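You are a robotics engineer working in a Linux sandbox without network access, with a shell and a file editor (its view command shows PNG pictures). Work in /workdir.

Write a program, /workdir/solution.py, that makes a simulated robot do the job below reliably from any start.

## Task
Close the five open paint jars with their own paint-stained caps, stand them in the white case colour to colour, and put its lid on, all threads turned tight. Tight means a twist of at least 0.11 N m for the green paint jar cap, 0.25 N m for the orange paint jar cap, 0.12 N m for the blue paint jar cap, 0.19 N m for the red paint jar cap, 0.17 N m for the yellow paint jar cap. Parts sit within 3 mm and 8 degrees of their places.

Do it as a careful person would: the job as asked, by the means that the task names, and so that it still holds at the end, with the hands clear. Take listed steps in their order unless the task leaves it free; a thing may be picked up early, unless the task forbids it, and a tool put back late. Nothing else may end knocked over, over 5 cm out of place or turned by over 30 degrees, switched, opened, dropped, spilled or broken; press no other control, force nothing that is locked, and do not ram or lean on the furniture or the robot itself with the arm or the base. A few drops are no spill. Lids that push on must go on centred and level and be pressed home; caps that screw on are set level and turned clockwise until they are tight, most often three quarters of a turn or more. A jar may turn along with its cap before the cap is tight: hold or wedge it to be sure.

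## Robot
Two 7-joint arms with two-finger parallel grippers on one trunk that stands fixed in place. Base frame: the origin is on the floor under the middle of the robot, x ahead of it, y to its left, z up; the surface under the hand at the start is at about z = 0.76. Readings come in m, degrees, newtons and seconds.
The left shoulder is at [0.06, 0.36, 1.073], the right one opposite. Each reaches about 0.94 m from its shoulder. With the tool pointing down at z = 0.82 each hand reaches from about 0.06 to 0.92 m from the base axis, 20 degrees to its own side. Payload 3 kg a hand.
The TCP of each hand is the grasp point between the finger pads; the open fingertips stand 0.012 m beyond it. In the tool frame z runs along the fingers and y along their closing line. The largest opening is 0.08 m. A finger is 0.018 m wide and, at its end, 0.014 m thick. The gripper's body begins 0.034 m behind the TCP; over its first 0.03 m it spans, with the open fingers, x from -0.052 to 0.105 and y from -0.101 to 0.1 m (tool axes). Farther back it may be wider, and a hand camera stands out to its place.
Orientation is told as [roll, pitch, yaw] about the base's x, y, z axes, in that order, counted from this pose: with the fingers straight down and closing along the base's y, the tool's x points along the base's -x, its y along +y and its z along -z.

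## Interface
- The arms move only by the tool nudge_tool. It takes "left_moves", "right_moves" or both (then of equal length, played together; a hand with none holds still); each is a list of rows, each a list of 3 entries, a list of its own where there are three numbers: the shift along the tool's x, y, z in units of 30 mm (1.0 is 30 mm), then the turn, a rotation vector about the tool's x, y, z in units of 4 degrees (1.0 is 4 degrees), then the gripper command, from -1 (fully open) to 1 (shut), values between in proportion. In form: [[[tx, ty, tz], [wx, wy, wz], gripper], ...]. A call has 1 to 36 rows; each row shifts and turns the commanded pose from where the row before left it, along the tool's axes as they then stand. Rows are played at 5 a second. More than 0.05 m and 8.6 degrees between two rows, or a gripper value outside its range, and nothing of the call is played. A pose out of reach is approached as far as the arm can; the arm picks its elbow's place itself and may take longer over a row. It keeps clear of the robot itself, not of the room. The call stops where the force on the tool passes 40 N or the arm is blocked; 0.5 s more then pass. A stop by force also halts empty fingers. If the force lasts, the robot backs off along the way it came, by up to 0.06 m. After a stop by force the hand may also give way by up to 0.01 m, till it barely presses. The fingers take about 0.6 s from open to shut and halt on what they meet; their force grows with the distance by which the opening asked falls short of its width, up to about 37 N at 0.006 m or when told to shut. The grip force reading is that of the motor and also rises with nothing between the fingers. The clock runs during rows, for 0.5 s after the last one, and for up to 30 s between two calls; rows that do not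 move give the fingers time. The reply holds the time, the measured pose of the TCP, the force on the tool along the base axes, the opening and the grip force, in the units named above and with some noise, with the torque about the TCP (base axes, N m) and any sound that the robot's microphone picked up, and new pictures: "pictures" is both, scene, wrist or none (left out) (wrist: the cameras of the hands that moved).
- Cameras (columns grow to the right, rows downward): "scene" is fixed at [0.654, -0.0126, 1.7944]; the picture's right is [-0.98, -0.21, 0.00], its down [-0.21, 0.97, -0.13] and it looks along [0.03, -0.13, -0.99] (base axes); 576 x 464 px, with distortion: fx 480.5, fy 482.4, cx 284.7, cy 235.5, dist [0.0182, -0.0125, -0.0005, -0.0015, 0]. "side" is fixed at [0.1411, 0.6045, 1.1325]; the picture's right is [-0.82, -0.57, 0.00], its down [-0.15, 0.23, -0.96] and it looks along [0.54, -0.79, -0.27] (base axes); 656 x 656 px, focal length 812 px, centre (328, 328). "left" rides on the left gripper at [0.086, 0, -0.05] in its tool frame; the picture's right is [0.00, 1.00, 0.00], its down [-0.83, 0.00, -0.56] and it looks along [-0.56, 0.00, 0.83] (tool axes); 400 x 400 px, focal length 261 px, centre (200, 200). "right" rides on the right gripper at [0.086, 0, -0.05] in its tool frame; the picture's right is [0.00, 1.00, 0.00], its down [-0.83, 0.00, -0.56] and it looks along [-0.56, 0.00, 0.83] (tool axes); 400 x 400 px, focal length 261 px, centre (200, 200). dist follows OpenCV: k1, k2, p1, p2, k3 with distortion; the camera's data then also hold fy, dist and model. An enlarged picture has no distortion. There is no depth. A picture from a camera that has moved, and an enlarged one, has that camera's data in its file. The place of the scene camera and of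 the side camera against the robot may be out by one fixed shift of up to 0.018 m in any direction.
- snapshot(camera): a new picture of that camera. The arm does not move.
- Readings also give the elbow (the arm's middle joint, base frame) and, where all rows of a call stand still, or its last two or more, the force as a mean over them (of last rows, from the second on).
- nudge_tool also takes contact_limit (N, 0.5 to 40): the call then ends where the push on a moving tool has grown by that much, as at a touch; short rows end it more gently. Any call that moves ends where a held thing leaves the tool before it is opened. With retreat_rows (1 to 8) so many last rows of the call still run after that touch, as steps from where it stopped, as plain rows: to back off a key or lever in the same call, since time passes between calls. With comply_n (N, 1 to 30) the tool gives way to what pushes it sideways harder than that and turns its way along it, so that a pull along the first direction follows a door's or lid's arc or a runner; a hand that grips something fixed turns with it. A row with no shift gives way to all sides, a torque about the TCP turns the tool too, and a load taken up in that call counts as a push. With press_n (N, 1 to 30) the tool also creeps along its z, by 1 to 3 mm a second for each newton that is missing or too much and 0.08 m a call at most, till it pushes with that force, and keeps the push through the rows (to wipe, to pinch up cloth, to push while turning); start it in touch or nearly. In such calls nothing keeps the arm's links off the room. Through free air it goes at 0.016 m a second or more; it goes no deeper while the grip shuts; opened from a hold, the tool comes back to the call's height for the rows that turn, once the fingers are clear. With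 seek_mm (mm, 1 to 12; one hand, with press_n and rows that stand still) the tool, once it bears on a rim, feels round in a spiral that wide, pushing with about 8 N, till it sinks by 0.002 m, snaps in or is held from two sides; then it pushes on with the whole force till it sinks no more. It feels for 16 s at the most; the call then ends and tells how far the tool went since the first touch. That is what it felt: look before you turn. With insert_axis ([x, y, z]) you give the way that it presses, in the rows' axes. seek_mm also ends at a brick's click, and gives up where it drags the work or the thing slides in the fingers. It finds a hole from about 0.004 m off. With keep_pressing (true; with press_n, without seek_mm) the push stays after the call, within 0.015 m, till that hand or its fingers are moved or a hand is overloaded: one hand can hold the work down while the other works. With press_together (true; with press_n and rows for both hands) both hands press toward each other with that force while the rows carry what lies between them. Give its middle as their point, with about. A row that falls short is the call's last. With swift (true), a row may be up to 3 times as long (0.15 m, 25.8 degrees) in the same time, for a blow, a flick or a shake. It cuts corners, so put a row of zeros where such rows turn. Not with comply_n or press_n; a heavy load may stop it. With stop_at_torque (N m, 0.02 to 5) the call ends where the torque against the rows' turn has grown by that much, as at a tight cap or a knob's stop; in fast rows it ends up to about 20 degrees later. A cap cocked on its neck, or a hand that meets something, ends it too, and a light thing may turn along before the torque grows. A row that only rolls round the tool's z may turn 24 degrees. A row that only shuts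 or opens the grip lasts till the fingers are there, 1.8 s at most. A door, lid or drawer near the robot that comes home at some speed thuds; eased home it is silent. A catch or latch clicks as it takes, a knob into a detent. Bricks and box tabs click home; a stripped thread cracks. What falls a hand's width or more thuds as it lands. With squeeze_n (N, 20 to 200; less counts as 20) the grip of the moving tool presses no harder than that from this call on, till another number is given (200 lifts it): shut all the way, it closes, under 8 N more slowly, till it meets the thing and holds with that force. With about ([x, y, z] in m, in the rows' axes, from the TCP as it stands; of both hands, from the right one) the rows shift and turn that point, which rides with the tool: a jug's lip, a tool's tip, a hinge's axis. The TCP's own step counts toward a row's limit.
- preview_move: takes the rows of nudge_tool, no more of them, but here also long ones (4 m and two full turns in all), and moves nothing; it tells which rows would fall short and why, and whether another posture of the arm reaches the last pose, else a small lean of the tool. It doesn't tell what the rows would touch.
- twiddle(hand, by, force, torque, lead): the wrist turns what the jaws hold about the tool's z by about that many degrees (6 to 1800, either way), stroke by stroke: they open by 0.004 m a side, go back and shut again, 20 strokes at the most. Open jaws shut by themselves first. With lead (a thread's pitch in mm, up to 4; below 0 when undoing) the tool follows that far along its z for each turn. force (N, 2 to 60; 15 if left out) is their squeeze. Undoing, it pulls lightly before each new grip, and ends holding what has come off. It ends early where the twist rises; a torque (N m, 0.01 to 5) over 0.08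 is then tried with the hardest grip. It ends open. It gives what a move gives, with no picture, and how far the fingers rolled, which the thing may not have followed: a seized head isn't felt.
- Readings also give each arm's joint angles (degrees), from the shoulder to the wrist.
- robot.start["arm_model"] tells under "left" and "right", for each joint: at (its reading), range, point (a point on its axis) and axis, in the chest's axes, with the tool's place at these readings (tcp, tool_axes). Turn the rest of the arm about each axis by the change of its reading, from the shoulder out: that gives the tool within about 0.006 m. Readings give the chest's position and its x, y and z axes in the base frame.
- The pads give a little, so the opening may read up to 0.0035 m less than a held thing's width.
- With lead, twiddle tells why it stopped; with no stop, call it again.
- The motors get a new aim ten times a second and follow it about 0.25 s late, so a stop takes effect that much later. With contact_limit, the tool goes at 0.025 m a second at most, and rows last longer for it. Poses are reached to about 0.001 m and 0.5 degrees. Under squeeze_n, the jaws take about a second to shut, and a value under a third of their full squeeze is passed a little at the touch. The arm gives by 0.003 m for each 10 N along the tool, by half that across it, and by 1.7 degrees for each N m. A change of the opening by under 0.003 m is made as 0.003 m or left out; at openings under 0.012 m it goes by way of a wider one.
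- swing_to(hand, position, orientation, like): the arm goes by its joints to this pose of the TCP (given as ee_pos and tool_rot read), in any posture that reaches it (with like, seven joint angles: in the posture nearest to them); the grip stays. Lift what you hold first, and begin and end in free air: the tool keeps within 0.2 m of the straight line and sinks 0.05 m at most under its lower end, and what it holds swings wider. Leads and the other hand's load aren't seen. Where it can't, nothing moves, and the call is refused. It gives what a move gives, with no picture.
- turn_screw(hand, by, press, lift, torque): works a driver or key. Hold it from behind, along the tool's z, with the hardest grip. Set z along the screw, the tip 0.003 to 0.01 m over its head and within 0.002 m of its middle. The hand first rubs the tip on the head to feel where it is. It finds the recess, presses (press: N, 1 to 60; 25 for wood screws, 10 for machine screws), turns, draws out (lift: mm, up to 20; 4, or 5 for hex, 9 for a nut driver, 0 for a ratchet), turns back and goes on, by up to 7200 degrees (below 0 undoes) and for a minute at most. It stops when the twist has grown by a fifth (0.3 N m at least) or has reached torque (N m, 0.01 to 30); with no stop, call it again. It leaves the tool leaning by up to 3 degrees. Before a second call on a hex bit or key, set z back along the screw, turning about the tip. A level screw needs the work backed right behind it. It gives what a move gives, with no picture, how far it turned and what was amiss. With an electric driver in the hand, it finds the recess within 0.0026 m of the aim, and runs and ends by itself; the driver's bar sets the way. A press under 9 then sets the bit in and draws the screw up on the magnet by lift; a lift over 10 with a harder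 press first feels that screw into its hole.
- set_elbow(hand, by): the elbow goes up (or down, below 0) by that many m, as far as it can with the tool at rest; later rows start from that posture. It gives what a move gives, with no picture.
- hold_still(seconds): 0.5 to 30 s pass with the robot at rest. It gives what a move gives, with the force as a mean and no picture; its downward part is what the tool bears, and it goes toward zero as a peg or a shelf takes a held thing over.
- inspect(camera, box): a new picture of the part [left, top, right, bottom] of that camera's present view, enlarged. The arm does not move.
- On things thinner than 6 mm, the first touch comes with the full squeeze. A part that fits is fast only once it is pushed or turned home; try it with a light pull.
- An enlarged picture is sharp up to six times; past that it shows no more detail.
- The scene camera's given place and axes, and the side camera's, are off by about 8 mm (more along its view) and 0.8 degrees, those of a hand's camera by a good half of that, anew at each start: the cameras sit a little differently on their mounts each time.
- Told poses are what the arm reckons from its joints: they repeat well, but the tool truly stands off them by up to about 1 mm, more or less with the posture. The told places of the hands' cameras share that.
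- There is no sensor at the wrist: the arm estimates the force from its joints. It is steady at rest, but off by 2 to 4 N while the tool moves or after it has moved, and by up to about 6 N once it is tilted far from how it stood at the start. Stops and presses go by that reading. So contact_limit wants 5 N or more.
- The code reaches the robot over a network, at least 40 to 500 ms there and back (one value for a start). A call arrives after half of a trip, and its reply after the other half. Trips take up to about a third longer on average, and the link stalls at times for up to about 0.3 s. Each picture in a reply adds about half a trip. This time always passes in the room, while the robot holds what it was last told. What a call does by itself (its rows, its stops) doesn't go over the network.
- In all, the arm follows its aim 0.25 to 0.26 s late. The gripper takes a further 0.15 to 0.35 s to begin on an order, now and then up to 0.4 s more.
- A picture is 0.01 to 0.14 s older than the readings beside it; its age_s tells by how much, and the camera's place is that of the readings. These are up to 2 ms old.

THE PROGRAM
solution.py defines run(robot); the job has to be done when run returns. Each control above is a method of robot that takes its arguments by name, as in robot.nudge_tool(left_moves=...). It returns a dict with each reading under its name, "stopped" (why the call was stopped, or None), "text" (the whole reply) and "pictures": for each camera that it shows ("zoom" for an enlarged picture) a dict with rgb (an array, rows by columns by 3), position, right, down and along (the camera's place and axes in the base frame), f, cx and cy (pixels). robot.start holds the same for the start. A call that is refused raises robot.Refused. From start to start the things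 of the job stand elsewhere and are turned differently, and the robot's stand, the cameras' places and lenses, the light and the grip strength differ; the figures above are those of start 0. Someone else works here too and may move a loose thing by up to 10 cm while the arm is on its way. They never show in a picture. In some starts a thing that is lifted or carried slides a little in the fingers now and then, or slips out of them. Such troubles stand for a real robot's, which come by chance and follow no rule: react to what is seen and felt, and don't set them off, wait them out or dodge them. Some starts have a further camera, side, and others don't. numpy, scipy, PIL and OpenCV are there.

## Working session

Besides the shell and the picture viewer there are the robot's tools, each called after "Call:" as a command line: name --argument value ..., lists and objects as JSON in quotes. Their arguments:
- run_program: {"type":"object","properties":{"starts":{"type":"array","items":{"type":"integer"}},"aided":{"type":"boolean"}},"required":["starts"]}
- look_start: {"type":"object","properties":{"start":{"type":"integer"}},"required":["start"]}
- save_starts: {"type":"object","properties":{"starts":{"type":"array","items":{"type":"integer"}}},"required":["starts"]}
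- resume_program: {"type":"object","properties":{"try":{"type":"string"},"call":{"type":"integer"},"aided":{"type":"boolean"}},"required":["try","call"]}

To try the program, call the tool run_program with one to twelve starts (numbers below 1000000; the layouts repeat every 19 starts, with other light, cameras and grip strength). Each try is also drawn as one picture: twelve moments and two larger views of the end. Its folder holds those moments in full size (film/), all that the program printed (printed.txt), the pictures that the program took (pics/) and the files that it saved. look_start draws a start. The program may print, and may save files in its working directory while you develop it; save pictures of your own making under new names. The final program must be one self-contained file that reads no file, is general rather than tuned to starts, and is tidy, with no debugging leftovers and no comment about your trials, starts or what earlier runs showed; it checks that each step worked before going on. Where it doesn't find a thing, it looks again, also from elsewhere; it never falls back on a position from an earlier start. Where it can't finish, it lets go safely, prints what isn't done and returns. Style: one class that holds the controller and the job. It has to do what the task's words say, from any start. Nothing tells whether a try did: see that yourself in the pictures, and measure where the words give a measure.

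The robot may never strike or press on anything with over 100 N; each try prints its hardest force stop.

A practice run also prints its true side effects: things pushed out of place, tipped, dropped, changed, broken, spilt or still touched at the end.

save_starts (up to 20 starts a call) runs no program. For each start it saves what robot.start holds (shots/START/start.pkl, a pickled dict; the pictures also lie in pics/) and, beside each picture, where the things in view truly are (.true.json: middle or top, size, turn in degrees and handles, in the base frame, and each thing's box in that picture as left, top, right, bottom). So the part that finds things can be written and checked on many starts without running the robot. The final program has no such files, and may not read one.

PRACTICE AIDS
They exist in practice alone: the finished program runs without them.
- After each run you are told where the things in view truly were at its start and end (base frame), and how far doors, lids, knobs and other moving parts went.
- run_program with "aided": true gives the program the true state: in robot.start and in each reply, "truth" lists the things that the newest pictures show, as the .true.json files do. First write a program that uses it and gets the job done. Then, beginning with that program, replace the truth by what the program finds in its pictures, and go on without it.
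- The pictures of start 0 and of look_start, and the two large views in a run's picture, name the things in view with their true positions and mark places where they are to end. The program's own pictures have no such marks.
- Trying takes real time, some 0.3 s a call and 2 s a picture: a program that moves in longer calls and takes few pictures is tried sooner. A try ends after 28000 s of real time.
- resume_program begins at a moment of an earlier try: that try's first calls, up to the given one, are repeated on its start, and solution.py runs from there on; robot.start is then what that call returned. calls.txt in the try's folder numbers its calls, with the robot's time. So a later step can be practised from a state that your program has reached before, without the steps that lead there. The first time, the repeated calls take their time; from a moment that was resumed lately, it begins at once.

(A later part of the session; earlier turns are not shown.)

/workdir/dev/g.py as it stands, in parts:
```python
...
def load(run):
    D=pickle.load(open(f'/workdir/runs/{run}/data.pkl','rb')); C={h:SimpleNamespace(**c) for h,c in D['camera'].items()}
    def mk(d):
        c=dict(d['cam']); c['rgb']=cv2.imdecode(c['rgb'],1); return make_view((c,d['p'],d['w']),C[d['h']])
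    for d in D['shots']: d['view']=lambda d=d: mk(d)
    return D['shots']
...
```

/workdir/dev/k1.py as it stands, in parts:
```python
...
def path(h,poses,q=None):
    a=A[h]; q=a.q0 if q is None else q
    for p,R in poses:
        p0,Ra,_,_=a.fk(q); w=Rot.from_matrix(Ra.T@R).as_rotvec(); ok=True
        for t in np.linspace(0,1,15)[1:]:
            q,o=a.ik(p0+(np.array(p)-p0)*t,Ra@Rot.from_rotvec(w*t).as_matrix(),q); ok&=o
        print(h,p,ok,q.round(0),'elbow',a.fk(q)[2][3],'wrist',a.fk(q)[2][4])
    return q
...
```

Call:
run_program --starts '[40012,40013,40014,40015,40016,40017,40018]'

```text
start 40012: the program ran to its end; ended at 1027 s after 556 calls; force stops 0; side effects: none; picture: runs/044_start40012/film.png
truly, at the start (base frame, m): paint case middle [0.519, -0.122, 0.769], turned -107.0 degrees; red paint jar middle [0.615, -0.086, 0.779], turned -90.0 degrees; orange paint jar middle [0.615, -0.222, 0.779], turned -90.0 degrees; yellow paint jar middle [0.615, -0.018, 0.779], turned -90.0 degrees; green paint jar middle [0.615, 0.05, 0.779], turned -90.0 degrees; blue paint jar middle [0.615, -0.154, 0.779], turned -90.0 degrees; paint case lid middle [0.525, 0.161, 0.782], turned -176.0 degrees; red paint jar cap middle [0.808, -0.352, 0.766], turned -90.0 degrees; orange paint jar cap middle [0.834, -0.302, 0.766], turned -90.0 degrees; yellow paint jar cap middle [0.808, -0.285, 0.766], turned -90.0 degrees; green paint jar cap middle [0.838, -0.333, 0.766], turned -90.0 degrees; blue paint jar cap middle [0.865, -0.314, 0.766], turned -90.0 degrees; glue gun trigger middle [0.651, -0.382, 0.78], slid to -0.0 (shut 0.0, open 0.014); glue gun middle [0.666, -0.366, 0.782], turned 7.0 degrees; glue gun stand middle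 [0.73, -0.385, 0.79], turned to 0.0 degrees (shut 0.0, open 80.0); clay saucer middle [0.751, -0.406, 0.767], turned -90.0 degrees
truly, at the end (base frame, m): paint case middle [0.519, -0.122, 0.769], turned -107.0 degrees; red paint jar middle [0.541, -0.05, 0.783], turned 39.0 degrees; orange paint jar middle [0.53, -0.085, 0.783], turned 54.0 degrees; yellow paint jar middle [0.519, -0.122, 0.783], turned 35.0 degrees; green paint jar middle [0.509, -0.158, 0.783], turned 33.0 degrees; blue paint jar middle [0.497, -0.196, 0.783], turned 28.0 degrees; paint case lid middle [0.519, -0.122, 0.788], turned -107.0 degrees; red paint jar cap middle [0.541, -0.05, 0.799], turned 4.0 degrees; orange paint jar cap middle [0.53, -0.085, 0.799], turned 139.0 degrees; yellow paint jar cap middle [0.519, -0.122, 0.799], turned -83.0 degrees; green paint jar cap middle [0.509, -0.158, 0.799], turned 9.0 degrees; blue paint jar cap middle [0.497, -0.196, 0.799], turned -52.0 degrees; sponge middle [0.56, 0.29, 0.776]; sanding block middle [0.565, 0.47, 0.775], turned -96.0 degrees; glue gun middle [0.666, -0.366, 0.782], turned 7.0 degrees; glue gun trigger middle [0.651, -0.382, 0.78], slid to -0.0 (shut 0.0, open 0.014)
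truly, parts that move: glue gun trigger slides from 0 (shut) to 14 (open) mm: -0 at the start, -0 to -0 on the way, -0 at the end; glue gun stand turns from 0 (shut) to 80 (open) degrees: 0 at the start, 0 to 0 on the way, 0 at the end; rear axle turns from 0 (shut) to 360 (open) degrees: 0 at the start, 0 to 0 on the way, 0 at the end; steel box lid turns from 0 (shut) to 105 (open) degrees: -0 at the start, -0 to -0 on the way, -0 at the end
Done: the jars are closed tight, in the case and under the lid.

start 40013: the program ran to its end; ended at 983 s after 567 calls; force stops 0; side effects: none; picture: runs/044_start40013/film.png
truly, at the start (base frame, m): paint case middle [0.561, -0.115, 0.769], turned -86.0 degrees; red paint jar middle [0.665, -0.086, 0.779], turned -90.0 degrees; orange paint jar middle [0.665, -0.222, 0.779], turned -90.0 degrees; yellow paint jar middle [0.665, -0.018, 0.779], turned -90.0 degrees; green paint jar middle [0.665, 0.05, 0.779], turned -90.0 degrees; blue paint jar middle [0.669, -0.163, 0.779], turned -86.0 degrees; paint case lid middle [0.563, 0.117, 0.782], turned 72.0 degrees; red paint jar cap middle [0.858, -0.352, 0.766], turned -90.0 degrees; orange paint jar cap middle [0.884, -0.302, 0.766], turned -90.0 degrees; yellow paint jar cap middle [0.858, -0.285, 0.766], turned -90.0 degrees; green paint jar cap middle [0.888, -0.333, 0.766], turned -90.0 degrees; blue paint jar cap middle [0.931, -0.302, 0.766], turned -86.0 degrees; glue gun trigger middle [0.701, -0.382, 0.78], slid to -0.0 (shut 0.0, open 0.014); glue gun middle [0.716, -0.366, 0.782], turned 7.0 degrees; glue gun stand middle [0.78, -0.385, 0.79], turned to 0.0 degrees (shut 0.0, open 80.0); sponge middle [0.61, 0.29, 0.776]
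truly, at the end (base frame, m): paint case middle [0.56, -0.114, 0.769], turned -86.0 degrees; red paint jar middle [0.554, -0.038, 0.783], turned 47.0 degrees; orange paint jar middle [0.557, -0.075, 0.783], turned 76.0 degrees; yellow paint jar middle [0.561, -0.113, 0.783], turned 46.0 degrees; green paint jar middle [0.562, -0.152, 0.783], turned 38.0 degrees; blue paint jar middle [0.565, -0.19, 0.783], turned 71.0 degrees; paint case lid middle [0.56, -0.114, 0.788], turned 94.0 degrees; red paint jar cap middle [0.554, -0.038, 0.799], turned -1.0 degrees; orange paint jar cap middle [0.557, -0.075, 0.799], turned -31.0 degrees; yellow paint jar cap middle [0.561, -0.113, 0.799], turned -32.0 degrees; green paint jar cap middle [0.562, -0.152, 0.799], turned -2.0 degrees; blue paint jar cap middle [0.565, -0.19, 0.799], turned 1.0 degrees; sponge middle [0.61, 0.29, 0.776]; glue gun middle [0.716, -0.366, 0.782], turned 7.0 degrees; glue gun trigger middle [0.701, -0.382, 0.78], slid to -0.0 (shut 0.0, open 0.014); wooden plaque middle [0.73, 0.295, 0.766], turned -86.0 degrees
truly, parts that move: glue gun trigger slides from 0 (shut) to 14 (open) mm: -0 at the start, -0 to -0 on the way, -0 at the end; glue gun stand turns from 0 (shut) to 80 (open) degrees: 0 at the start, 0 to 0 on the way, 0 at the end; steel box lid turns from 0 (shut) to 105 (open) degrees: -0 at the start, -0 to -0 on the way, -0 at the end; rear axle turns from 0 (shut) to 360 (open) degrees: 0 at the start, 0 to 0 on the way, 0 at the end
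Done: the jars are closed tight, in the case and under the lid.

start 40014: the program ran to its end; ended at 1195 s after 561 calls; force stops 0; side effects: none; picture: runs/044_start40014/film.png
truly, at the start (base frame, m): paint case middle [0.572, -0.085, 0.769], turned -98.0 degrees; red paint jar middle [0.665, -0.086, 0.779], turned -90.0 degrees; orange paint jar middle [0.665, -0.222, 0.779], turned -90.0 degrees; yellow paint jar middle [0.665, -0.018, 0.779], turned -90.0 degrees; green paint jar middle [0.665, 0.05, 0.779], turned -90.0 degrees; blue paint jar middle [0.665, -0.154, 0.779], turned -90.0 degrees; paint case lid middle [0.676, 0.177, 0.782], turned -179.0 degrees; red paint jar cap middle [0.858, -0.352, 0.766], turned -90.0 degrees; orange paint jar cap middle [0.884, -0.302, 0.766], turned -90.0 degrees; yellow paint jar cap middle [0.858, -0.285, 0.766], turned -90.0 degrees; green paint jar cap middle [0.888, -0.333, 0.766], turned -90.0 degrees; blue paint jar cap middle [0.915, -0.314, 0.766], turned -90.0 degrees; sponge middle [0.61, 0.29, 0.776]; wooden plaque middle [0.73, 0.295, 0.766], turned -86.0 degrees; sanding block middle [0.615, 0.47, 0.775], turned -96.0 degrees; glue gun trigger middle [0.701, -0.382, 0.78], slid to -0.0 (shut 0.0, open 0.014)
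truly, at the end (base frame, m): paint case middle [0.572, -0.084, 0.769], turned -98.0 degrees; red paint jar middle [0.581, -0.009, 0.783], turned 45.0 degrees; orange paint jar middle [0.577, -0.046, 0.783], turned 63.0 degrees; yellow paint jar middle [0.572, -0.083, 0.783], turned 42.0 degrees; green paint jar middle [0.567, -0.122, 0.783], turned 44.0 degrees; blue paint jar middle [0.561, -0.16, 0.783], turned 62.0 degrees; paint case lid middle [0.572, -0.084, 0.788], turned -98.0 degrees; red paint jar cap middle [0.581, -0.009, 0.799], turned 10.0 degrees; orange paint jar cap middle [0.577, -0.046, 0.799], turned -33.0 degrees; yellow paint jar cap middle [0.572, -0.083, 0.799], turned -41.0 degrees; green paint jar cap middle [0.567, -0.122, 0.799], turned 18.0 degrees; blue paint jar cap middle [0.561, -0.16, 0.799], turned 4.0 degrees; sponge middle [0.61, 0.29, 0.776]; sanding block middle [0.615, 0.47, 0.775], turned -96.0 degrees; glue gun middle [0.717, -0.366, 0.782], turned 7.0 degrees; glue gun trigger middle [0.701, -0.382, 0.78], slid to -0.0 (shut 0.0, open 0.014)
truly, parts that move: glue gun trigger slides from 0 (shut) to 14 (open) mm: -0 at the start, -0 to -0 on the way, -0 at the end; glue gun stand turns from 0 (shut) to 80 (open) degrees: 0 at the start, 0 to 0 on the way, 0 at the end; steel box lid turns from 0 (shut) to 105 (open) degrees: -0 at the start, -0 to -0 on the way, -0 at the end; rear axle turns from 0 (shut) to 360 (open) degrees: 0 at the start, 0 to 0 on the way, 0 at the end
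Done: the jars are closed tight, in the case and under the lid.

start 40015: the program ran to its end; ended at 983 s after 570 calls; force stops 0; side effects: none; picture: runs/044_start40015/film.png
truly, at the start (base frame, m): paint case middle [0.456, -0.066, 0.769], turned -90.0 degrees; red paint jar middle [0.565, -0.036, 0.779], turned -90.0 degrees; orange paint jar middle [0.565, -0.172, 0.779], turned -90.0 degrees; yellow paint jar middle [0.565, 0.032, 0.779], turned -90.0 degrees; green paint jar middle [0.565, 0.1, 0.779], turned -90.0 degrees; blue paint jar middle [0.567, -0.097, 0.779], turned -89.0 degrees; paint case lid middle [0.469, 0.17, 0.782], turned -93.0 degrees; red paint jar cap middle [0.758, -0.302, 0.766], turned -90.0 degrees; orange paint jar cap middle [0.784, -0.252, 0.766], turned -90.0 degrees; yellow paint jar cap middle [0.758, -0.235, 0.766], turned -90.0 degrees; green paint jar cap middle [0.788, -0.283, 0.766], turned -90.0 degrees; blue paint jar cap middle [0.819, -0.252, 0.766], turned -89.0 degrees; sponge middle [0.51, 0.34, 0.776]; wooden plaque middle [0.63, 0.345, 0.766], turned -86.0 degrees; glue gun trigger middle [0.601, -0.332, 0.78], slid to -0.0 (shut 0.0, open 0.014); glue gun middle [0.616, -0.316, 0.782], turned 7.0 degrees
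truly, at the end (base frame, m): paint case middle [0.456, -0.065, 0.769], turned -90.0 degrees; red paint jar middle [0.456, 0.012, 0.783], turned 40.0 degrees; orange paint jar middle [0.456, -0.026, 0.783], turned 52.0 degrees; yellow paint jar middle [0.456, -0.064, 0.783], turned 39.0 degrees; green paint jar middle [0.457, -0.102, 0.783], turned 23.0 degrees; blue paint jar middle [0.455, -0.14, 0.783], turned 56.0 degrees; paint case lid middle [0.457, -0.065, 0.788], turned -90.0 degrees; red paint jar cap middle [0.456, 0.012, 0.799], turned -94.0 degrees; orange paint jar cap middle [0.456, -0.026, 0.799], turned -92.0 degrees; yellow paint jar cap middle [0.456, -0.064, 0.799], turned -32.0 degrees; green paint jar cap middle [0.457, -0.102, 0.799], turned -95.0 degrees; blue paint jar cap middle [0.455, -0.14, 0.799], turned -9.0 degrees; sponge middle [0.51, 0.34, 0.776]; glue gun middle [0.616, -0.316, 0.782], turned 7.0 degrees; glue gun trigger middle [0.601, -0.332, 0.78], slid to -0.0 (shut 0.0, open 0.014); sanding block middle [0.515, 0.52, 0.775], turned -96.0 degrees
truly, parts that move: glue gun trigger slides from 0 (shut) to 14 (open) mm: -0 at the start, -0 to -0 on the way, -0 at the end; rear axle turns from 0 (shut) to 360 (open) degrees: 0 at the start, 0 to 0 on the way, 0 at the end; glue gun stand turns from 0 (shut) to 80 (open) degrees: 0 at the start, 0 to 0 on the way, 0 at the end; steel box lid turns from 0 (shut) to 105 (open) degrees: -0 at the start, -0 to -0 on the way, -0 at the end
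Done: the jars are closed tight, in the case and under the lid.

start 40016: the program ran to its end; ended at 1115 s after 614 calls; force stops 0; side effects: none; picture: runs/044_start40016/film.png
truly, at the start (base frame, m): paint case middle [0.464, -0.064, 0.769], turned -83.0 degrees; red paint jar middle [0.565, -0.036, 0.779], turned -90.0 degrees; orange paint jar middle [0.565, -0.172, 0.779], turned -90.0 degrees; yellow paint jar middle [0.565, 0.032, 0.779], turned -90.0 degrees; green paint jar middle [0.565, 0.1, 0.779], turned -90.0 degrees; blue paint jar middle [0.573, -0.091, 0.779], turned -91.0 degrees; paint case lid middle [0.486, 0.161, 0.782], turned -103.0 degrees; red paint jar cap middle [0.758, -0.302, 0.766], turned -90.0 degrees; orange paint jar cap middle [0.784, -0.252, 0.766], turned -90.0 degrees; yellow paint jar cap middle [0.758, -0.235, 0.766], turned -90.0 degrees; green paint jar cap middle [0.788, -0.283, 0.766], turned -90.0 degrees; blue paint jar cap middle [0.82, -0.255, 0.766], turned -91.0 degrees; glue gun trigger middle [0.601, -0.332, 0.78], slid to -0.0 (shut 0.0, open 0.014); glue gun stand middle [0.68, -0.335, 0.79], turned to 0.0 degrees (shut 0.0, open 80.0); glue gun middle [0.616, -0.316, 0.782], turned 7.0 degrees; clay saucer middle [0.701, -0.356, 0.767], turned -90.0 degrees
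truly, at the end (base frame, m): paint case middle [0.464, -0.064, 0.769], turned -83.0 degrees; red paint jar middle [0.454, 0.012, 0.783], turned 47.0 degrees; orange paint jar middle [0.46, -0.025, 0.783], turned 55.0 degrees; yellow paint jar middle [0.463, -0.063, 0.783], turned 47.0 degrees; green paint jar middle [0.467, -0.102, 0.783], turned 48.0 degrees; blue paint jar middle [0.472, -0.14, 0.783], turned 48.0 degrees; paint case lid middle [0.464, -0.064, 0.788], turned -84.0 degrees; red paint jar cap middle [0.454, 0.012, 0.799], turned -89.0 degrees; orange paint jar cap middle [0.46, -0.025, 0.799], turned -88.0 degrees; yellow paint jar cap middle [0.463, -0.063, 0.799], turned -22.0 degrees; green paint jar cap middle [0.467, -0.102, 0.799], turned -74.0 degrees; blue paint jar cap middle [0.472, -0.14, 0.799], turned -13.0 degrees; sponge middle [0.51, 0.34, 0.776]; glue gun middle [0.616, -0.316, 0.782], turned 7.0 degrees; glue gun trigger middle [0.601, -0.332, 0.78], slid to -0.0 (shut 0.0, open 0.014); sanding block middle [0.515, 0.52, 0.775], turned -96.0 degrees
truly, parts that move: glue gun trigger slides from 0 (shut) to 14 (open) mm: -0 at the start, -0 to -0 on the way, -0 at the end; glue gun stand turns from 0 (shut) to 80 (open) degrees: 0 at the start, 0 to 0 on the way, 0 at the end; rear axle turns from 0 (shut) to 360 (open) degrees: 0 at the start, 0 to 0 on the way, 0 at the end; steel box lid turns from 0 (shut) to 105 (open) degrees: -0 at the start, -0 to -0 on the way, -0 at the end
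Done: the jars are closed tight, in the case and under the lid.

start 40017: the program ran to its end; ended at 1129 s after 573 calls; force stops 0; side effects: none; picture: runs/044_start40017/film.png
truly, at the start (base frame, m): paint case middle [0.47, -0.033, 0.769], turned -83.0 degrees; red paint jar middle [0.565, 0.014, 0.779], turned -90.0 degrees; orange paint jar middle [0.565, -0.122, 0.779], turned -90.0 degrees; yellow paint jar middle [0.565, 0.082, 0.779], turned -90.0 degrees; green paint jar middle [0.565, 0.15, 0.779], turned -90.0 degrees; blue paint jar middle [0.567, -0.074, 0.779], turned -84.0 degrees; paint case lid middle [0.46, 0.206, 0.782], turned -61.0 degrees; red paint jar cap middle [0.758, -0.252, 0.766], turned -90.0 degrees; orange paint jar cap middle [0.784, -0.202, 0.766], turned -90.0 degrees; yellow paint jar cap middle [0.758, -0.185, 0.766], turned -90.0 degrees; green paint jar cap middle [0.788, -0.233, 0.766], turned -90.0 degrees; blue paint jar cap middle [0.833, -0.206, 0.766], turned -84.0 degrees; glue gun stand middle [0.68, -0.285, 0.79], turned to 0.0 degrees (shut 0.0, open 80.0); glue gun trigger middle [0.601, -0.282, 0.78], slid to -0.0 (shut 0.0, open 0.014); glue gun middle [0.616, -0.266, 0.782], turned 7.0 degrees; clay saucer middle [0.701, -0.306, 0.767], turned -90.0 degrees
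truly, at the end (base frame, m): paint case middle [0.47, -0.032, 0.769], turned -83.0 degrees; red paint jar middle [0.461, 0.045, 0.783], turned 31.0 degrees; orange paint jar middle [0.465, 0.007, 0.783], turned 49.0 degrees; yellow paint jar middle [0.47, -0.032, 0.783], turned 42.0 degrees; green paint jar middle [0.475, -0.069, 0.783], turned 78.0 degrees; blue paint jar middle [0.478, -0.108, 0.783], turned 76.0 degrees; paint case lid middle [0.47, -0.032, 0.788], turned -83.0 degrees; red paint jar cap middle [0.461, 0.045, 0.799], turned 8.0 degrees; orange paint jar cap middle [0.465, 0.007, 0.799], turned -89.0 degrees; yellow paint jar cap middle [0.47, -0.032, 0.799], turned -25.0 degrees; green paint jar cap middle [0.475, -0.069, 0.799], turned -37.0 degrees; blue paint jar cap middle [0.478, -0.108, 0.799], turned 2.0 degrees; sponge middle [0.51, 0.39, 0.776]; glue gun middle [0.616, -0.266, 0.782], turned 7.0 degrees; rear axle middle [0.558, -0.477, 0.772], turned to 0.0 degrees (shut 0.0, open 360.0); glue gun trigger middle [0.601, -0.282, 0.78], slid to -0.0 (shut 0.0, open 0.014)
truly, parts that move: glue gun stand turns from 0 (shut) to 80 (open) degrees: 0 at the start, 0 to 0 on the way, 0 at the end; glue gun trigger slides from 0 (shut) to 14 (open) mm: -0 at the start, -0 to -0 on the way, -0 at the end; rear axle turns from 0 (shut) to 360 (open) degrees: 0 at the start, 0 to 0 on the way, 0 at the end; steel box lid turns from 0 (shut) to 105 (open) degrees: -0 at the start, -0 to -0 on the way, -0 at the end
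Done: the jars are closed tight, in the case and under the lid.

start 40018: the program ran to its end; ended at 1026 s after 560 calls; force stops 0; side effects: none; picture: runs/044_start40018/film.png
truly, at the start (base frame, m): paint case middle [0.553, -0.158, 0.769], turned 85.0 degrees; red paint jar middle [0.665, -0.086, 0.779], turned -90.0 degrees; orange paint jar middle [0.665, -0.222, 0.779], turned -90.0 degrees; yellow paint jar middle [0.665, -0.018, 0.779], turned -90.0 degrees; green paint jar middle [0.665, 0.05, 0.779], turned -90.0 degrees; blue paint jar middle [0.665, -0.154, 0.779], turned -90.0 degrees; paint case lid middle [0.57, 0.113, 0.782], turned -112.0 degrees; red paint jar cap middle [0.858, -0.352, 0.766], turned -90.0 degrees; orange paint jar cap middle [0.884, -0.302, 0.766], turned -90.0 degrees; yellow paint jar cap middle [0.858, -0.285, 0.766], turned -90.0 degrees; green paint jar cap middle [0.888, -0.333, 0.766], turned -90.0 degrees; blue paint jar cap middle [0.915, -0.314, 0.766], turned -90.0 degrees; sponge middle [0.61, 0.29, 0.776]; wooden plaque middle [0.73, 0.295, 0.766], turned -86.0 degrees; mixing cup middle [0.86, 0.24, 0.776], turned -90.0 degrees; mixing cup middle [0.855, 0.315, 0.776], turned -90.0 degrees
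truly, at the end (base frame, m): paint case middle [0.553, -0.157, 0.769], turned 85.0 degrees; red paint jar middle [0.547, -0.232, 0.783], turned 50.0 degrees; orange paint jar middle [0.55, -0.195, 0.783], turned 65.0 degrees; yellow paint jar middle [0.554, -0.157, 0.783], turned 50.0 degrees; green paint jar middle [0.558, -0.12, 0.783], turned 47.0 degrees; blue paint jar middle [0.559, -0.082, 0.783], turned 46.0 degrees; paint case lid middle [0.554, -0.158, 0.788], turned -95.0 degrees; red paint jar cap middle [0.547, -0.232, 0.799], turned 15.0 degrees; orange paint jar cap middle [0.55, -0.195, 0.799], turned -32.0 degrees; yellow paint jar cap middle [0.554, -0.157, 0.799], turned -51.0 degrees; green paint jar cap middle [0.558, -0.12, 0.799], turned 20.0 degrees; blue paint jar cap middle [0.559, -0.082, 0.799], turned -10.0 degrees; sponge middle [0.61, 0.29, 0.776]; sanding block middle [0.615, 0.47, 0.775], turned -96.0 degrees; glue gun middle [0.716, -0.366, 0.782], turned 7.0 degrees; glue gun trigger middle [0.701, -0.382, 0.78], slid to -0.0 (shut 0.0, open 0.014)
truly, parts that move: glue gun trigger slides from 0 (shut) to 14 (open) mm: -0 at the start, -0 to -0 on the way, -0 at the end; glue gun stand turns from 0 (shut) to 80 (open) degrees: 0 at the start, 0 to 0 on the way, 0 at the end; steel box lid turns from 0 (shut) to 105 (open) degrees: -0 at the start, -0 to -0 on the way, -0 at the end; rear axle turns from 0 (shut) to 360 (open) degrees: 0 at the start, 0 to 0 on the way, 0 at the end
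Done: the jars are closed tight, in the case and under the lid.
```

```bash
cd /workdir && for d in runs/043_start400* runs/044_start400*; do echo "== $d: $(cat $d/printed.txt | tr '\n' '|' | cut -c1-300)"; done; head -5 runs/044_start40016/calls.txt; for d in runs/044_start400*; do echo "== $d"; grep -n -i -E "left the|slip|thud|refus|stopp|crack" $d/calls.txt | cut -c1-260 | head -12; done
```

```text
== runs/043_start40000: Done: the jars are closed tight, in the case and under the lid.|
== runs/043_start40001: Done: the jars are closed tight, in the case and under the lid.|
== runs/043_start40002: 973 s: the right hand was stopped: stopped in row 6 (right hand): the held thing left the tool; the commanded pose is now the measured one|Done: the jars are closed tight, in the case and under the lid.|
== runs/043_start40003: 997 s: the right hand was stopped: stopped in row 4 (right hand): the held thing left the tool; the commanded pose is now the measured one|Done: the jars are closed tight, in the case and under the lid.|
== runs/043_start40004: Done: the jars are closed tight, in the case and under the lid.|
== runs/043_start40005: 903 s: the right hand was stopped: stopped in row 5 (right hand): the held thing left the tool; the commanded pose is now the measured one|Done: the jars are closed tight, in the case and under the lid.|
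== runs/043_start40006: 356 s: the left hand met something beside the orange jar|538 s: the right arm finds no way to its next posture|Done: the jars are closed tight, in the case and under the lid.|
== runs/043_start40007: Done: the jars are closed tight, in the case and under the lid.|
== runs/043_start40008: 1046 s: the left hand was stopped: stopped in row 4 (left hand): the held thing left the tool; the commanded pose is now the measured one|Done: the jars are closed tight, in the case and under the lid.|
== runs/043_start40009: Done: the jars are closed tight, in the case and under the lid.|
== runs/043_start40010: Done: the jars are closed tight, in the case and under the lid.|
== runs/043_start40011: Done: the jars are closed tight, in the case and under the lid.|
== runs/044_start40012: Done: the jars are closed tight, in the case and under the lid.|
== runs/044_start40013: Done: the jars are closed tight, in the case and under the lid.|
== runs/044_start40014: Done: the jars are closed tight, in the case and under the lid.|
== runs/044_start40015: Done: the jars are closed tight, in the case and under the lid.|
== runs/044_start40016: Done: the jars are closed tight, in the case and under the lid.|
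== runs/044_start40017: Done: the jars are closed tight, in the case and under the lid.|
== runs/044_start40018: Done: the jars are closed tight, in the case and under the lid.|
1 2.6 s nudge_tool
2 4.5 s nudge_tool
3 4.6 s snapshot
4 7.0 s nudge_tool
5 7.8 s nudge_tool
== runs/044_start40012
== runs/044_start40013
== runs/044_start40014
== runs/044_start40015
== runs/044_start40016
== runs/044_start40017
== runs/044_start40018
```

View /workdir/runs/044_start40016/film.png

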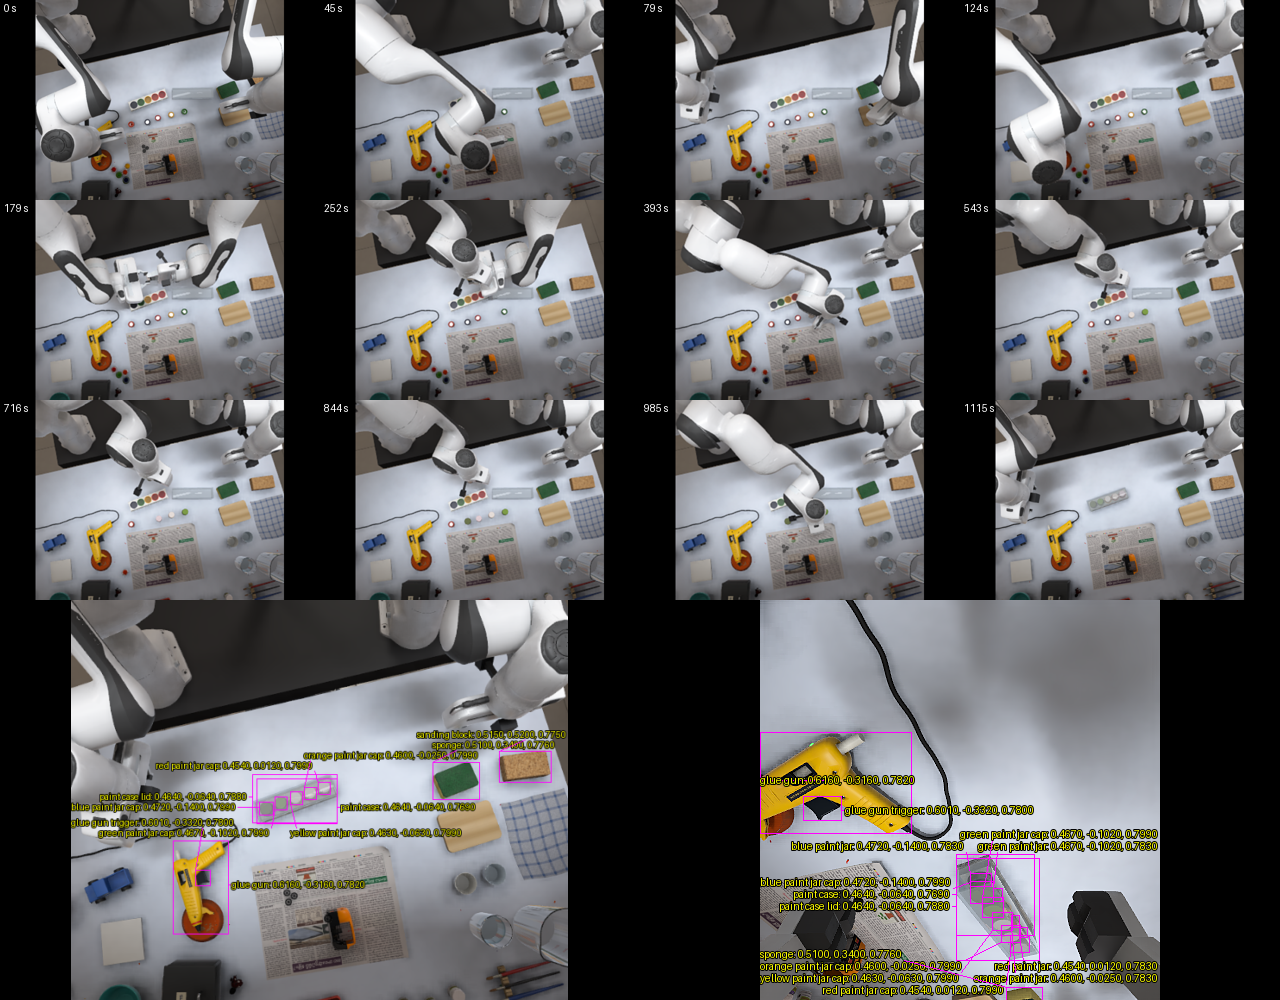

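```bash
cd /workdir && python3 - <<'E'
import numpy as np
# end truth of run 044: case (x,y,turn), jars red..blue, lid (x,y,turn)
D={
40012:((.519,-.122,-107),[(.541,-.05),(.53,-.085),(.519,-.122),(.509,-.158),(.497,-.196)],(.519,-.122,-107)),
40013:((.56,-.114,-86),[(.554,-.038),(.557,-.075),(.561,-.113),(.562,-.152),(.565,-.19)],(.56,-.114,94)),
40014:((.572,-.084,-98),[(.581,-.009),(.577,-.046),(.572,-.083),(.567,-.122),(.561,-.16)],(.572,-.084,-98)),
40015:((.456,-.065,-90),[(.456,.012),(.456,-.026),(.456,-.064),(.457,-.102),(.455,-.14)],(.457,-.065,-90)),
40016:((.464,-.064,-83),[(.454,.012),(.46,-.025),(.463,-.063),(.467,-.102),(.472,-.14)],(.464,-.064,-84)),
40017:((.47,-.032,-83),[(.461,.045),(.465,.007),(.47,-.032),(.475,-.069),(.478,-.108)],(.47,-.032,-83)),
40018:((.553,-.157,85),[(.547,-.232),(.55,-.195),(.554,-.157),(.558,-.12),(.559,-.082)],(.554,-.158,-95)),
}
for s,(c,J,l) in D.items():
    u=np.array([np.cos(np.radians(c[2])),np.sin(np.radians(c[2]))])
    e=[1000*np.linalg.norm(np.array(j)-(np.array(c[:2])+u*.038*(i-2))) for i,j in enumerate(J)]
    print(s,'jars mm',np.round(e,1),'lid mm',round(1000*np.hypot(l[0]-c[0],l[1]-c[1]),1),'deg',(l[2]-c[2]+90)%180-90)
E
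for s in 40015 40016; do echo == $s; awk '{print $4}' runs/044_start$s/calls.txt | sort | uniq -c; grep -n -E "twiddle" runs/044_start$s/calls.txt | awk '{printf "%s@%s ", $1,$2} END{print ""}'; grep -E "swing_to" runs/044_start$s/calls.txt | awk '{printf "%s@%s ", $1,$2} END{print ""}'; done; ls runs/044_start40016 runs/044_start40016/pics | head -30
```

```text
40012 jars mm [0.7 0.7 0.  1.2 1.3] lid mm 0.0 deg 0
40013 jars mm [0.7 1.1 1.4 0.7 0.4] lid mm 0.0 deg 0
40014 jars mm [1.6 0.5 1.  0.5 0.9] lid mm 0.0 deg 0
40015 jars mm [1.  1.  1.  1.4 1.4] lid mm 1.0 deg 0
40016 jars mm [0.9 1.4 1.4 1.7 1.4] lid mm 0.0 deg -1
40017 jars mm [1.6 1.3 0.  0.8 1.4] lid mm 0.0 deg 0
40018 jars mm [0.9 0.3 1.  1.9 0.9] lid mm 1.4 deg 0
== 40015
    117 inspect
    393 nudge_tool
     30 snapshot
     30 swing_to

86@110.6 89@116.0 97@127.0 98@131.5 122@180.4 137@206.0 163@255.3 166@260.7 175@272.3 176@276.8 201@325.8 217@352.8 243@400.7 246@406.3 254@417.2 255@421.8 278@471.2 293@497.4 320@543.1 323@548.6 331@559.6 332@564.1 355@612.9 370@639.8 395@685.1 398@690.5 406@701.6 407@706.1 431@755.4 446@781.8 
== 40016
    131 inspect
    415 nudge_tool
     36 snapshot
     31 swing_to

120@168.0 123@174.0 131@186.4 132@189.4 133@191.7 158@245.4 173@273.9 202@329.6 205@335.5 213@347.9 214@352.5 245@412.7 260@440.1 287@492.9 290@498.4 298@511.6 299@516.2 325@570.8 340@600.1 365@648.1 368@653.8 376@666.1 377@670.8 401@723.2 416@750.7 442@801.0 445@806.4 453@818.4 454@823.0 478@876.9 494@905.1 
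runs/044_start40016:
calls.txt
film
film.png
pics
printed.txt
solution.py

runs/044_start40016/pics:
000_left.json
000_left.png
000_right.json
000_right.png
000_scene.json
000_scene.png
000_side.json
000_side.png
003_left.json
003_left.png
007_left.json
007_left.png
011_right.json
011_right.png
015_right.json
015_right.png
017_right.json
017_right.png
020_right.json
020_right.png
023_zoom.json
```

```bash
cd /workdir && grep -n -E "^class |^def |    def " solution.py | head -150; grep -n -i -E "open\(|pickle|truth|imwrite|start [0-9]|trial|debug" solution.py
```

```text
52:def turn(axes, degrees):
56:def down(yaw=0.0, tilt=0.0):
61:def wrap(angle, period=360):
65:def at(place, z):
69:def distance(a, b):
73:def heading(R):
77:def same_way(R, like):
82:def turn_between(A, B):
86:def told_angles(R):
94:def box_points(x, y, z, step):
100:def body_points():
108:def finger_points(width):
114:def gap(points, thing):
126:def breadth(thing, yaw):
132:def along(box, near):
137:def grips(thing, height):
147:def in_line(eye, point, z):
152:def table_grid(middle, half, step):
160:def segment(a, b, count=20):
165:def arc(radius, z, middle=0.0, half=np.pi, count=48, x=0.0):
170:def oblong(a, b, z):
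175:def facing(eye, radius):
180:def wall(eye, radius, low, high):
189:def jar_body(eye):
194:def cap_side(eye, radius, z):
198:def laid(outline):
203:def lying_jar(eye, radius):
212:def lid_mouth(eye):
218:def model(thing):
225:    def quarters(z, *radii):
228:    def ring(z, inner, outer):
272:def make_thing(kind, colour=None, p=None, R=np.eye(3), **more):
276:def name(thing):
280:def altered(thing, **changes):
286:def project(view, points):
291:def pixel_size(view):
295:def sample(image, uv):
300:def finger_pieces(width):
307:def make_view(shot, camera):
321:def thin_edges(rgb, blur):
336:def widen(field, sigma):
341:def edges(view, sigma):
350:def fit(views, outline, p, R, spread, grain=0.0004, frame=np.eye(3)):
356:    def scorer():
392:def calibrate(pictures):
414:def candidates(view, shape, count):
444:def paint_seen(view, thing, places=None):
452:def mismatch(paint, colour):
460:def could_be(seen, colour):
465:def colour_under_cap(view, jar, colours):
472:def is_plain(view, thing):
481:def match(view, guesses, least=None):
496:def sightings(view, thing, count, least=None):
501:def identify(view, top):
509:def perch(views, case, jar):
513:    def outline(eye):
538:def sort_by_colour(found):
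552:def solid_mask(view):
560:def obstacle_field(views, middle, known):
583:def bare_table(views, grid):
597:class PaintJob:
600:    def __init__(self, robot):
622:    def forward(self, hand, joints):
634:    def solve(self, hand, p, R, joints):
647:    def shoulder(self, hand):
650:    def bearing(self, hand, p):
654:    def posture(self, hand, p, yaw, tilt=0):
664:    def pose(self, hand):
667:    def angles(self, hand):
678:    def nudge(self, hand, rows, **options):
688:    def follow(self, hand, poses, **options):
693:    def line(self, hand, p, R, step):
700:    def arrive(self, hand, poses):
713:    def move(self, hand, p, R=None):
716:    def travel(self, hand, p, yaw, tilt=0, height=CRUISE):
729:    def try_swing(self, hand, p, R, joints):
740:    def swing(self, hand, p, R, like):
753:    def swing_upright(self, hand, p, yaw):
756:    def is_level(self, hand):
759:    def is_wound_up(self, hand):
763:    def park(self, hand, work=(0, 0)):
776:    def feel(self, hand, p, R=None):
781:    def lower(self, hand, p, R, tolerance=0.003, stretch=1):
797:    def width(self, hand):
800:    def jaws(self, hand, width, **options):
804:    def clasp(self, hand, size, squeeze):
811:    def holds(self, hand):
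814:    def release(self, hand, rise=0.06):
821:    def shoot(self, hand, point=None, half=None):
834:    def look(self, hand, point=None, half=None):
837:    def aim(self, hand, point, span, attitudes, slack=0.0):
849:    def overlook(self, hand, spot, yaw, tilt=25):
859:    def spots(hand, shift):
865:    def known(self, *but):
869:    def is_new(self, seen, sought=None):
876:    def scan(self, hand, spot, things, sought=None):
890:    def take_stock(self, found):
892:        def new(kind):
902:    def survey(self):
923:    def holds_up(self, hand, seen, yaw):
938:    def pick_out(self, hand, spot, yaw, thing, kinds):
950:    def search(self, thing, kinds):
970:    def measure(self, hand, thing):
981:    def hover(self, hand, thing, offset, yaw, tilt=0, height=CRUISE):
994:    def measure_aloft(self, hand, thing, top, R, spread, frame):
1005:    def check_load(self, hand, thing):
1019:    def measure_box(self, hand, thing, yaw):
1040:    def free_spot(self, wish, points, *but):
1054:    def station(self, *but):
1059:    def spare_spot(self, hand):
1063:    def study(self, caps):
1084:    def cap_grip(tilt, yaw):
1090:    def cap_grips(self, cap, field):
1108:    def plan_cap(self, colours):
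1124:    def plan_grip(self, thing, height, wish=90):
1141:    def take(self, hand, thing, offset, yaw, tilt=0, opening=0.014, squeeze=HARD):
1155:    def set_down(self, hand, p, yaw, tilt=0):
1170:    def make_room(self, jar):
1186:    def hand_over(self, thing, top, R, retreat, yaw):
1201:    def stand_up(self, jar):
1225:    def set_upright(self, jar):
1232:    def turn_over(self, cap, yaw, tilt):
1255:    def screw_on(self, jar, cap, yaw):
1275:    def tighten(self, jar):
1309:    def close_jar(self, colours):
1325:    def read_case(self):
1345:    def stow(self, jar):
1372:    def lift_off(self, jar):
1397:    def lid_hand(self, *boxes):
1404:    def take_lid(self, hand, yaw, top=LID_HEIGHT):
1412:    def put_lid_on(self):
1426:    def feel_top(self, box):
1436:    def turn_lid_over(self, home):
1450:    def recover_lid(self, home):
1470:    def check_lid(self, hand, yaw):
1485:    def clear_hands(self):
1505:    def try_step(self, step, *args):
1514:    def free_hands(self):
1518:    def attempt(self, step, *args):
1531:    def refind(self, thing):
1549:    def close_jars(self):
1556:    def stow_jars(self):
1568:    def close_case(self):
1573:    def run(self):
1591:def run(robot):
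```

```bash
cd /workdir && python3 - <<'E'
import json,glob,os
for f in sorted(glob.glob('runs/044_start40016/pics/*.json')):
    n=os.path.basename(f)
    k=int(n.split('_')[0])
    if 0<k<125:
        j=json.load(open(f))
        print(n[:-5],[round(v,3) for v in j.get('position',[0,0,0])],end=' | ')
E
echo; sed -n 1063,1082p solution.py; sed -n 1108,1123p solution.py; sed -n 1309,1324p solution.py
```

```text
003_left [0.661, 0.221, 1.103] | 007_left [0.462, 0.221, 1.126] | 011_right [0.461, -0.34, 1.126] | 015_right [0.659, -0.339, 1.102] | 017_right [0.59, -0.058, 1.067] | 020_right [0.459, -0.06, 1.124] | 023_zoom [0.46, -0.06, 1.126] | 024_zoom [0.46, -0.06, 1.126] | 025_zoom [0.46, -0.06, 1.125] | 026_zoom [0.46, -0.06, 1.125] | 027_zoom [0.46, -0.06, 1.125] | 028_zoom [0.46, -0.06, 1.125] | 029_zoom [0.46, -0.06, 1.125] | 030_zoom [0.46, -0.06, 1.125] | 033_zoom [0.591, -0.06, 1.066] | 034_zoom [0.591, -0.06, 1.066] | 035_zoom [0.591, -0.06, 1.066] | 036_zoom [0.591, -0.06, 1.066] | 039_zoom [0.658, -0.34, 1.103] | 040_zoom [0.658, -0.34, 1.103] | 041_zoom [0.658, -0.34, 1.103] | 042_zoom [0.658, -0.34, 1.103] | 043_zoom [0.658, -0.34, 1.103] | 044_zoom [0.658, -0.34, 1.103] | 045_zoom [0.658, -0.34, 1.103] | 046_zoom [0.658, -0.34, 1.103] | 047_zoom [0.658, -0.34, 1.103] | 049_zoom [0.658, -0.34, 1.103] | 051_zoom [0.46, -0.34, 1.125] | 052_zoom [0.46, -0.339, 1.125] | 053_zoom [0.46, -0.339, 1.125] | 054_zoom [0.46, -0.339, 1.125] | 055_zoom [0.46, -0.339, 1.125] | 061_zoom [0.461, 0.221, 1.124] | 062_zoom [0.46, 0.221, 1.124] | 063_zoom [0.46, 0.221, 1.124] | 064_zoom [0.46, 0.221, 1.124] | 065_zoom [0.46, 0.221, 1.124] | 069_zoom [0.66, 0.221, 1.103] | 070_zoom [0.66, 0.221, 1.103] | 071_zoom [0.66, 0.221, 1.103] | 072_zoom [0.66, 0.221, 1.103] | 074_left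 [0.68, 0.177, 1.066] | 077_left [0.529, 0.251, 1.124] | 083_right [0.528, -0.31, 1.125] | 087_right [0.679, -0.383, 1.065] | 089_right [0.678, -0.102, 1.067] | 092_right [0.527, -0.029, 1.125] | 095_zoom [0.529, -0.029, 1.125] | 096_zoom [0.529, -0.029, 1.125] | 097_zoom [0.529, -0.029, 1.125] | 098_zoom [0.529, -0.029, 1.125] | 100_zoom [0.679, -0.105, 1.066] | 101_zoom [0.679, -0.104, 1.066] | 102_zoom [0.679, -0.104, 1.066] | 103_zoom [0.679, -0.104, 1.066] | 107_zoom [0.678, -0.384, 1.066] | 108_zoom [0.678, -0.384, 1.066] | 109_zoom [0.678, -0.384, 1.066] | 110_zoom [0.678, -0.384, 1.066] | 113_zoom [0.529, -0.309, 1.127] | 114_zoom [0.529, -0.309, 1.126] | 115_zoom [0.529, -0.309, 1.126] | 116_zoom [0.529, -0.309, 1.126] | 120_right [0.718, -0.153, 0.987] | 121_zoom [0.718, -0.153, 0.987] | 123_right [0.677, -0.283, 0.997] | 124_zoom [0.677, -0.283, 0.997] | 
    def study(self, caps):
        """Measure some caps that lie together from several sides; returns a field of what stands round them."""
        middle, views, zooms = np.mean([cap.p for cap in caps], 0), [], []
        self.park("left")
        self.jaws("right", 0.08)
        for attitudes in ([(-60, 5), (-35, 0)], [(10, 10), (0, 0)],
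                          [(90, 0), (110, 15), (130, 20)], [(170, 10), (170, 30)]):
            if self.aim("right", middle, 0.26, attitudes, 0.08):
                views.append(self.look("right"))
                zooms.append(self.look("right", middle, 0.075))
        if not views:
            raise RuntimeError("the caps that are left are out of reach")
        for cap in caps:
            p, _, support = fit(zooms, model(cap).outline, cap.p, np.eye(3), [0.003, 0.003, 0, 0, 0, 0], 0.0007)
            if support < 0.4:
                self.handled = [cap]
                raise RuntimeError(f"the {cap.colour} cap is not where it was")
            cap.p = p
        return obstacle_field(self.overviews + views, middle, self.known())

    def plan_cap(self, colours):
        """The cap to take next, with the yaw and tilt for it, so that the tightest grip of all has the most room."""
        caps = [cap for cap in self.caps.values() if distance(cap.p, self.caps[colours[0]].p) < 0.12]
        field = self.study(caps)
        ways = {cap.colour: self.cap_grips(cap, field) for cap in caps if cap.colour in colours}
        plans = []
        for order in itertools.permutations(colour for colour in ways if ways[colour]):
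            best = [max((min([room] + [rooms[other] for other in rooms if other not in order[:i]]) - doubt, yaw, tilt)
                        for yaw, tilt, doubt, room, rooms in ways[colour]) for i, colour in enumerate(order)]
            if best:
                plans.append((sorted(room for room, _, _ in best), order[0], *best[0][1:]))
        if not plans:
            raise RuntimeError("the caps that are left are out of reach")
        self.grips_tried.append(max(plans)[1:])
        return self.grips_tried[-1]

    def close_jar(self, colours):
        """Close the jar of one of these colours: one that has its cap on already, or the one whose cap lies best."""
        started = [colour for colour in colours if colour not in self.caps]
        colour, yaw, tilt = (started[0], 0, 0) if started else self.plan_cap(colours)
        jar, cap = self.jars[colour], self.caps.get(colour)
        self.handled = [jar]
        self.set_upright(jar)
        self.make_room(jar)
        if cap is not None and cap.kind == "cap, mouth up":
            self.handled = [cap]
            self.turn_over(cap, yaw, tilt)
            yaw = self.plan_grip(cap, CAP_HEIGHT, 150)[2]
        self.handled = [jar] if cap is None else [jar, cap]
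        self.screw_on(jar, cap, yaw)
        self.tighten(jar)
```

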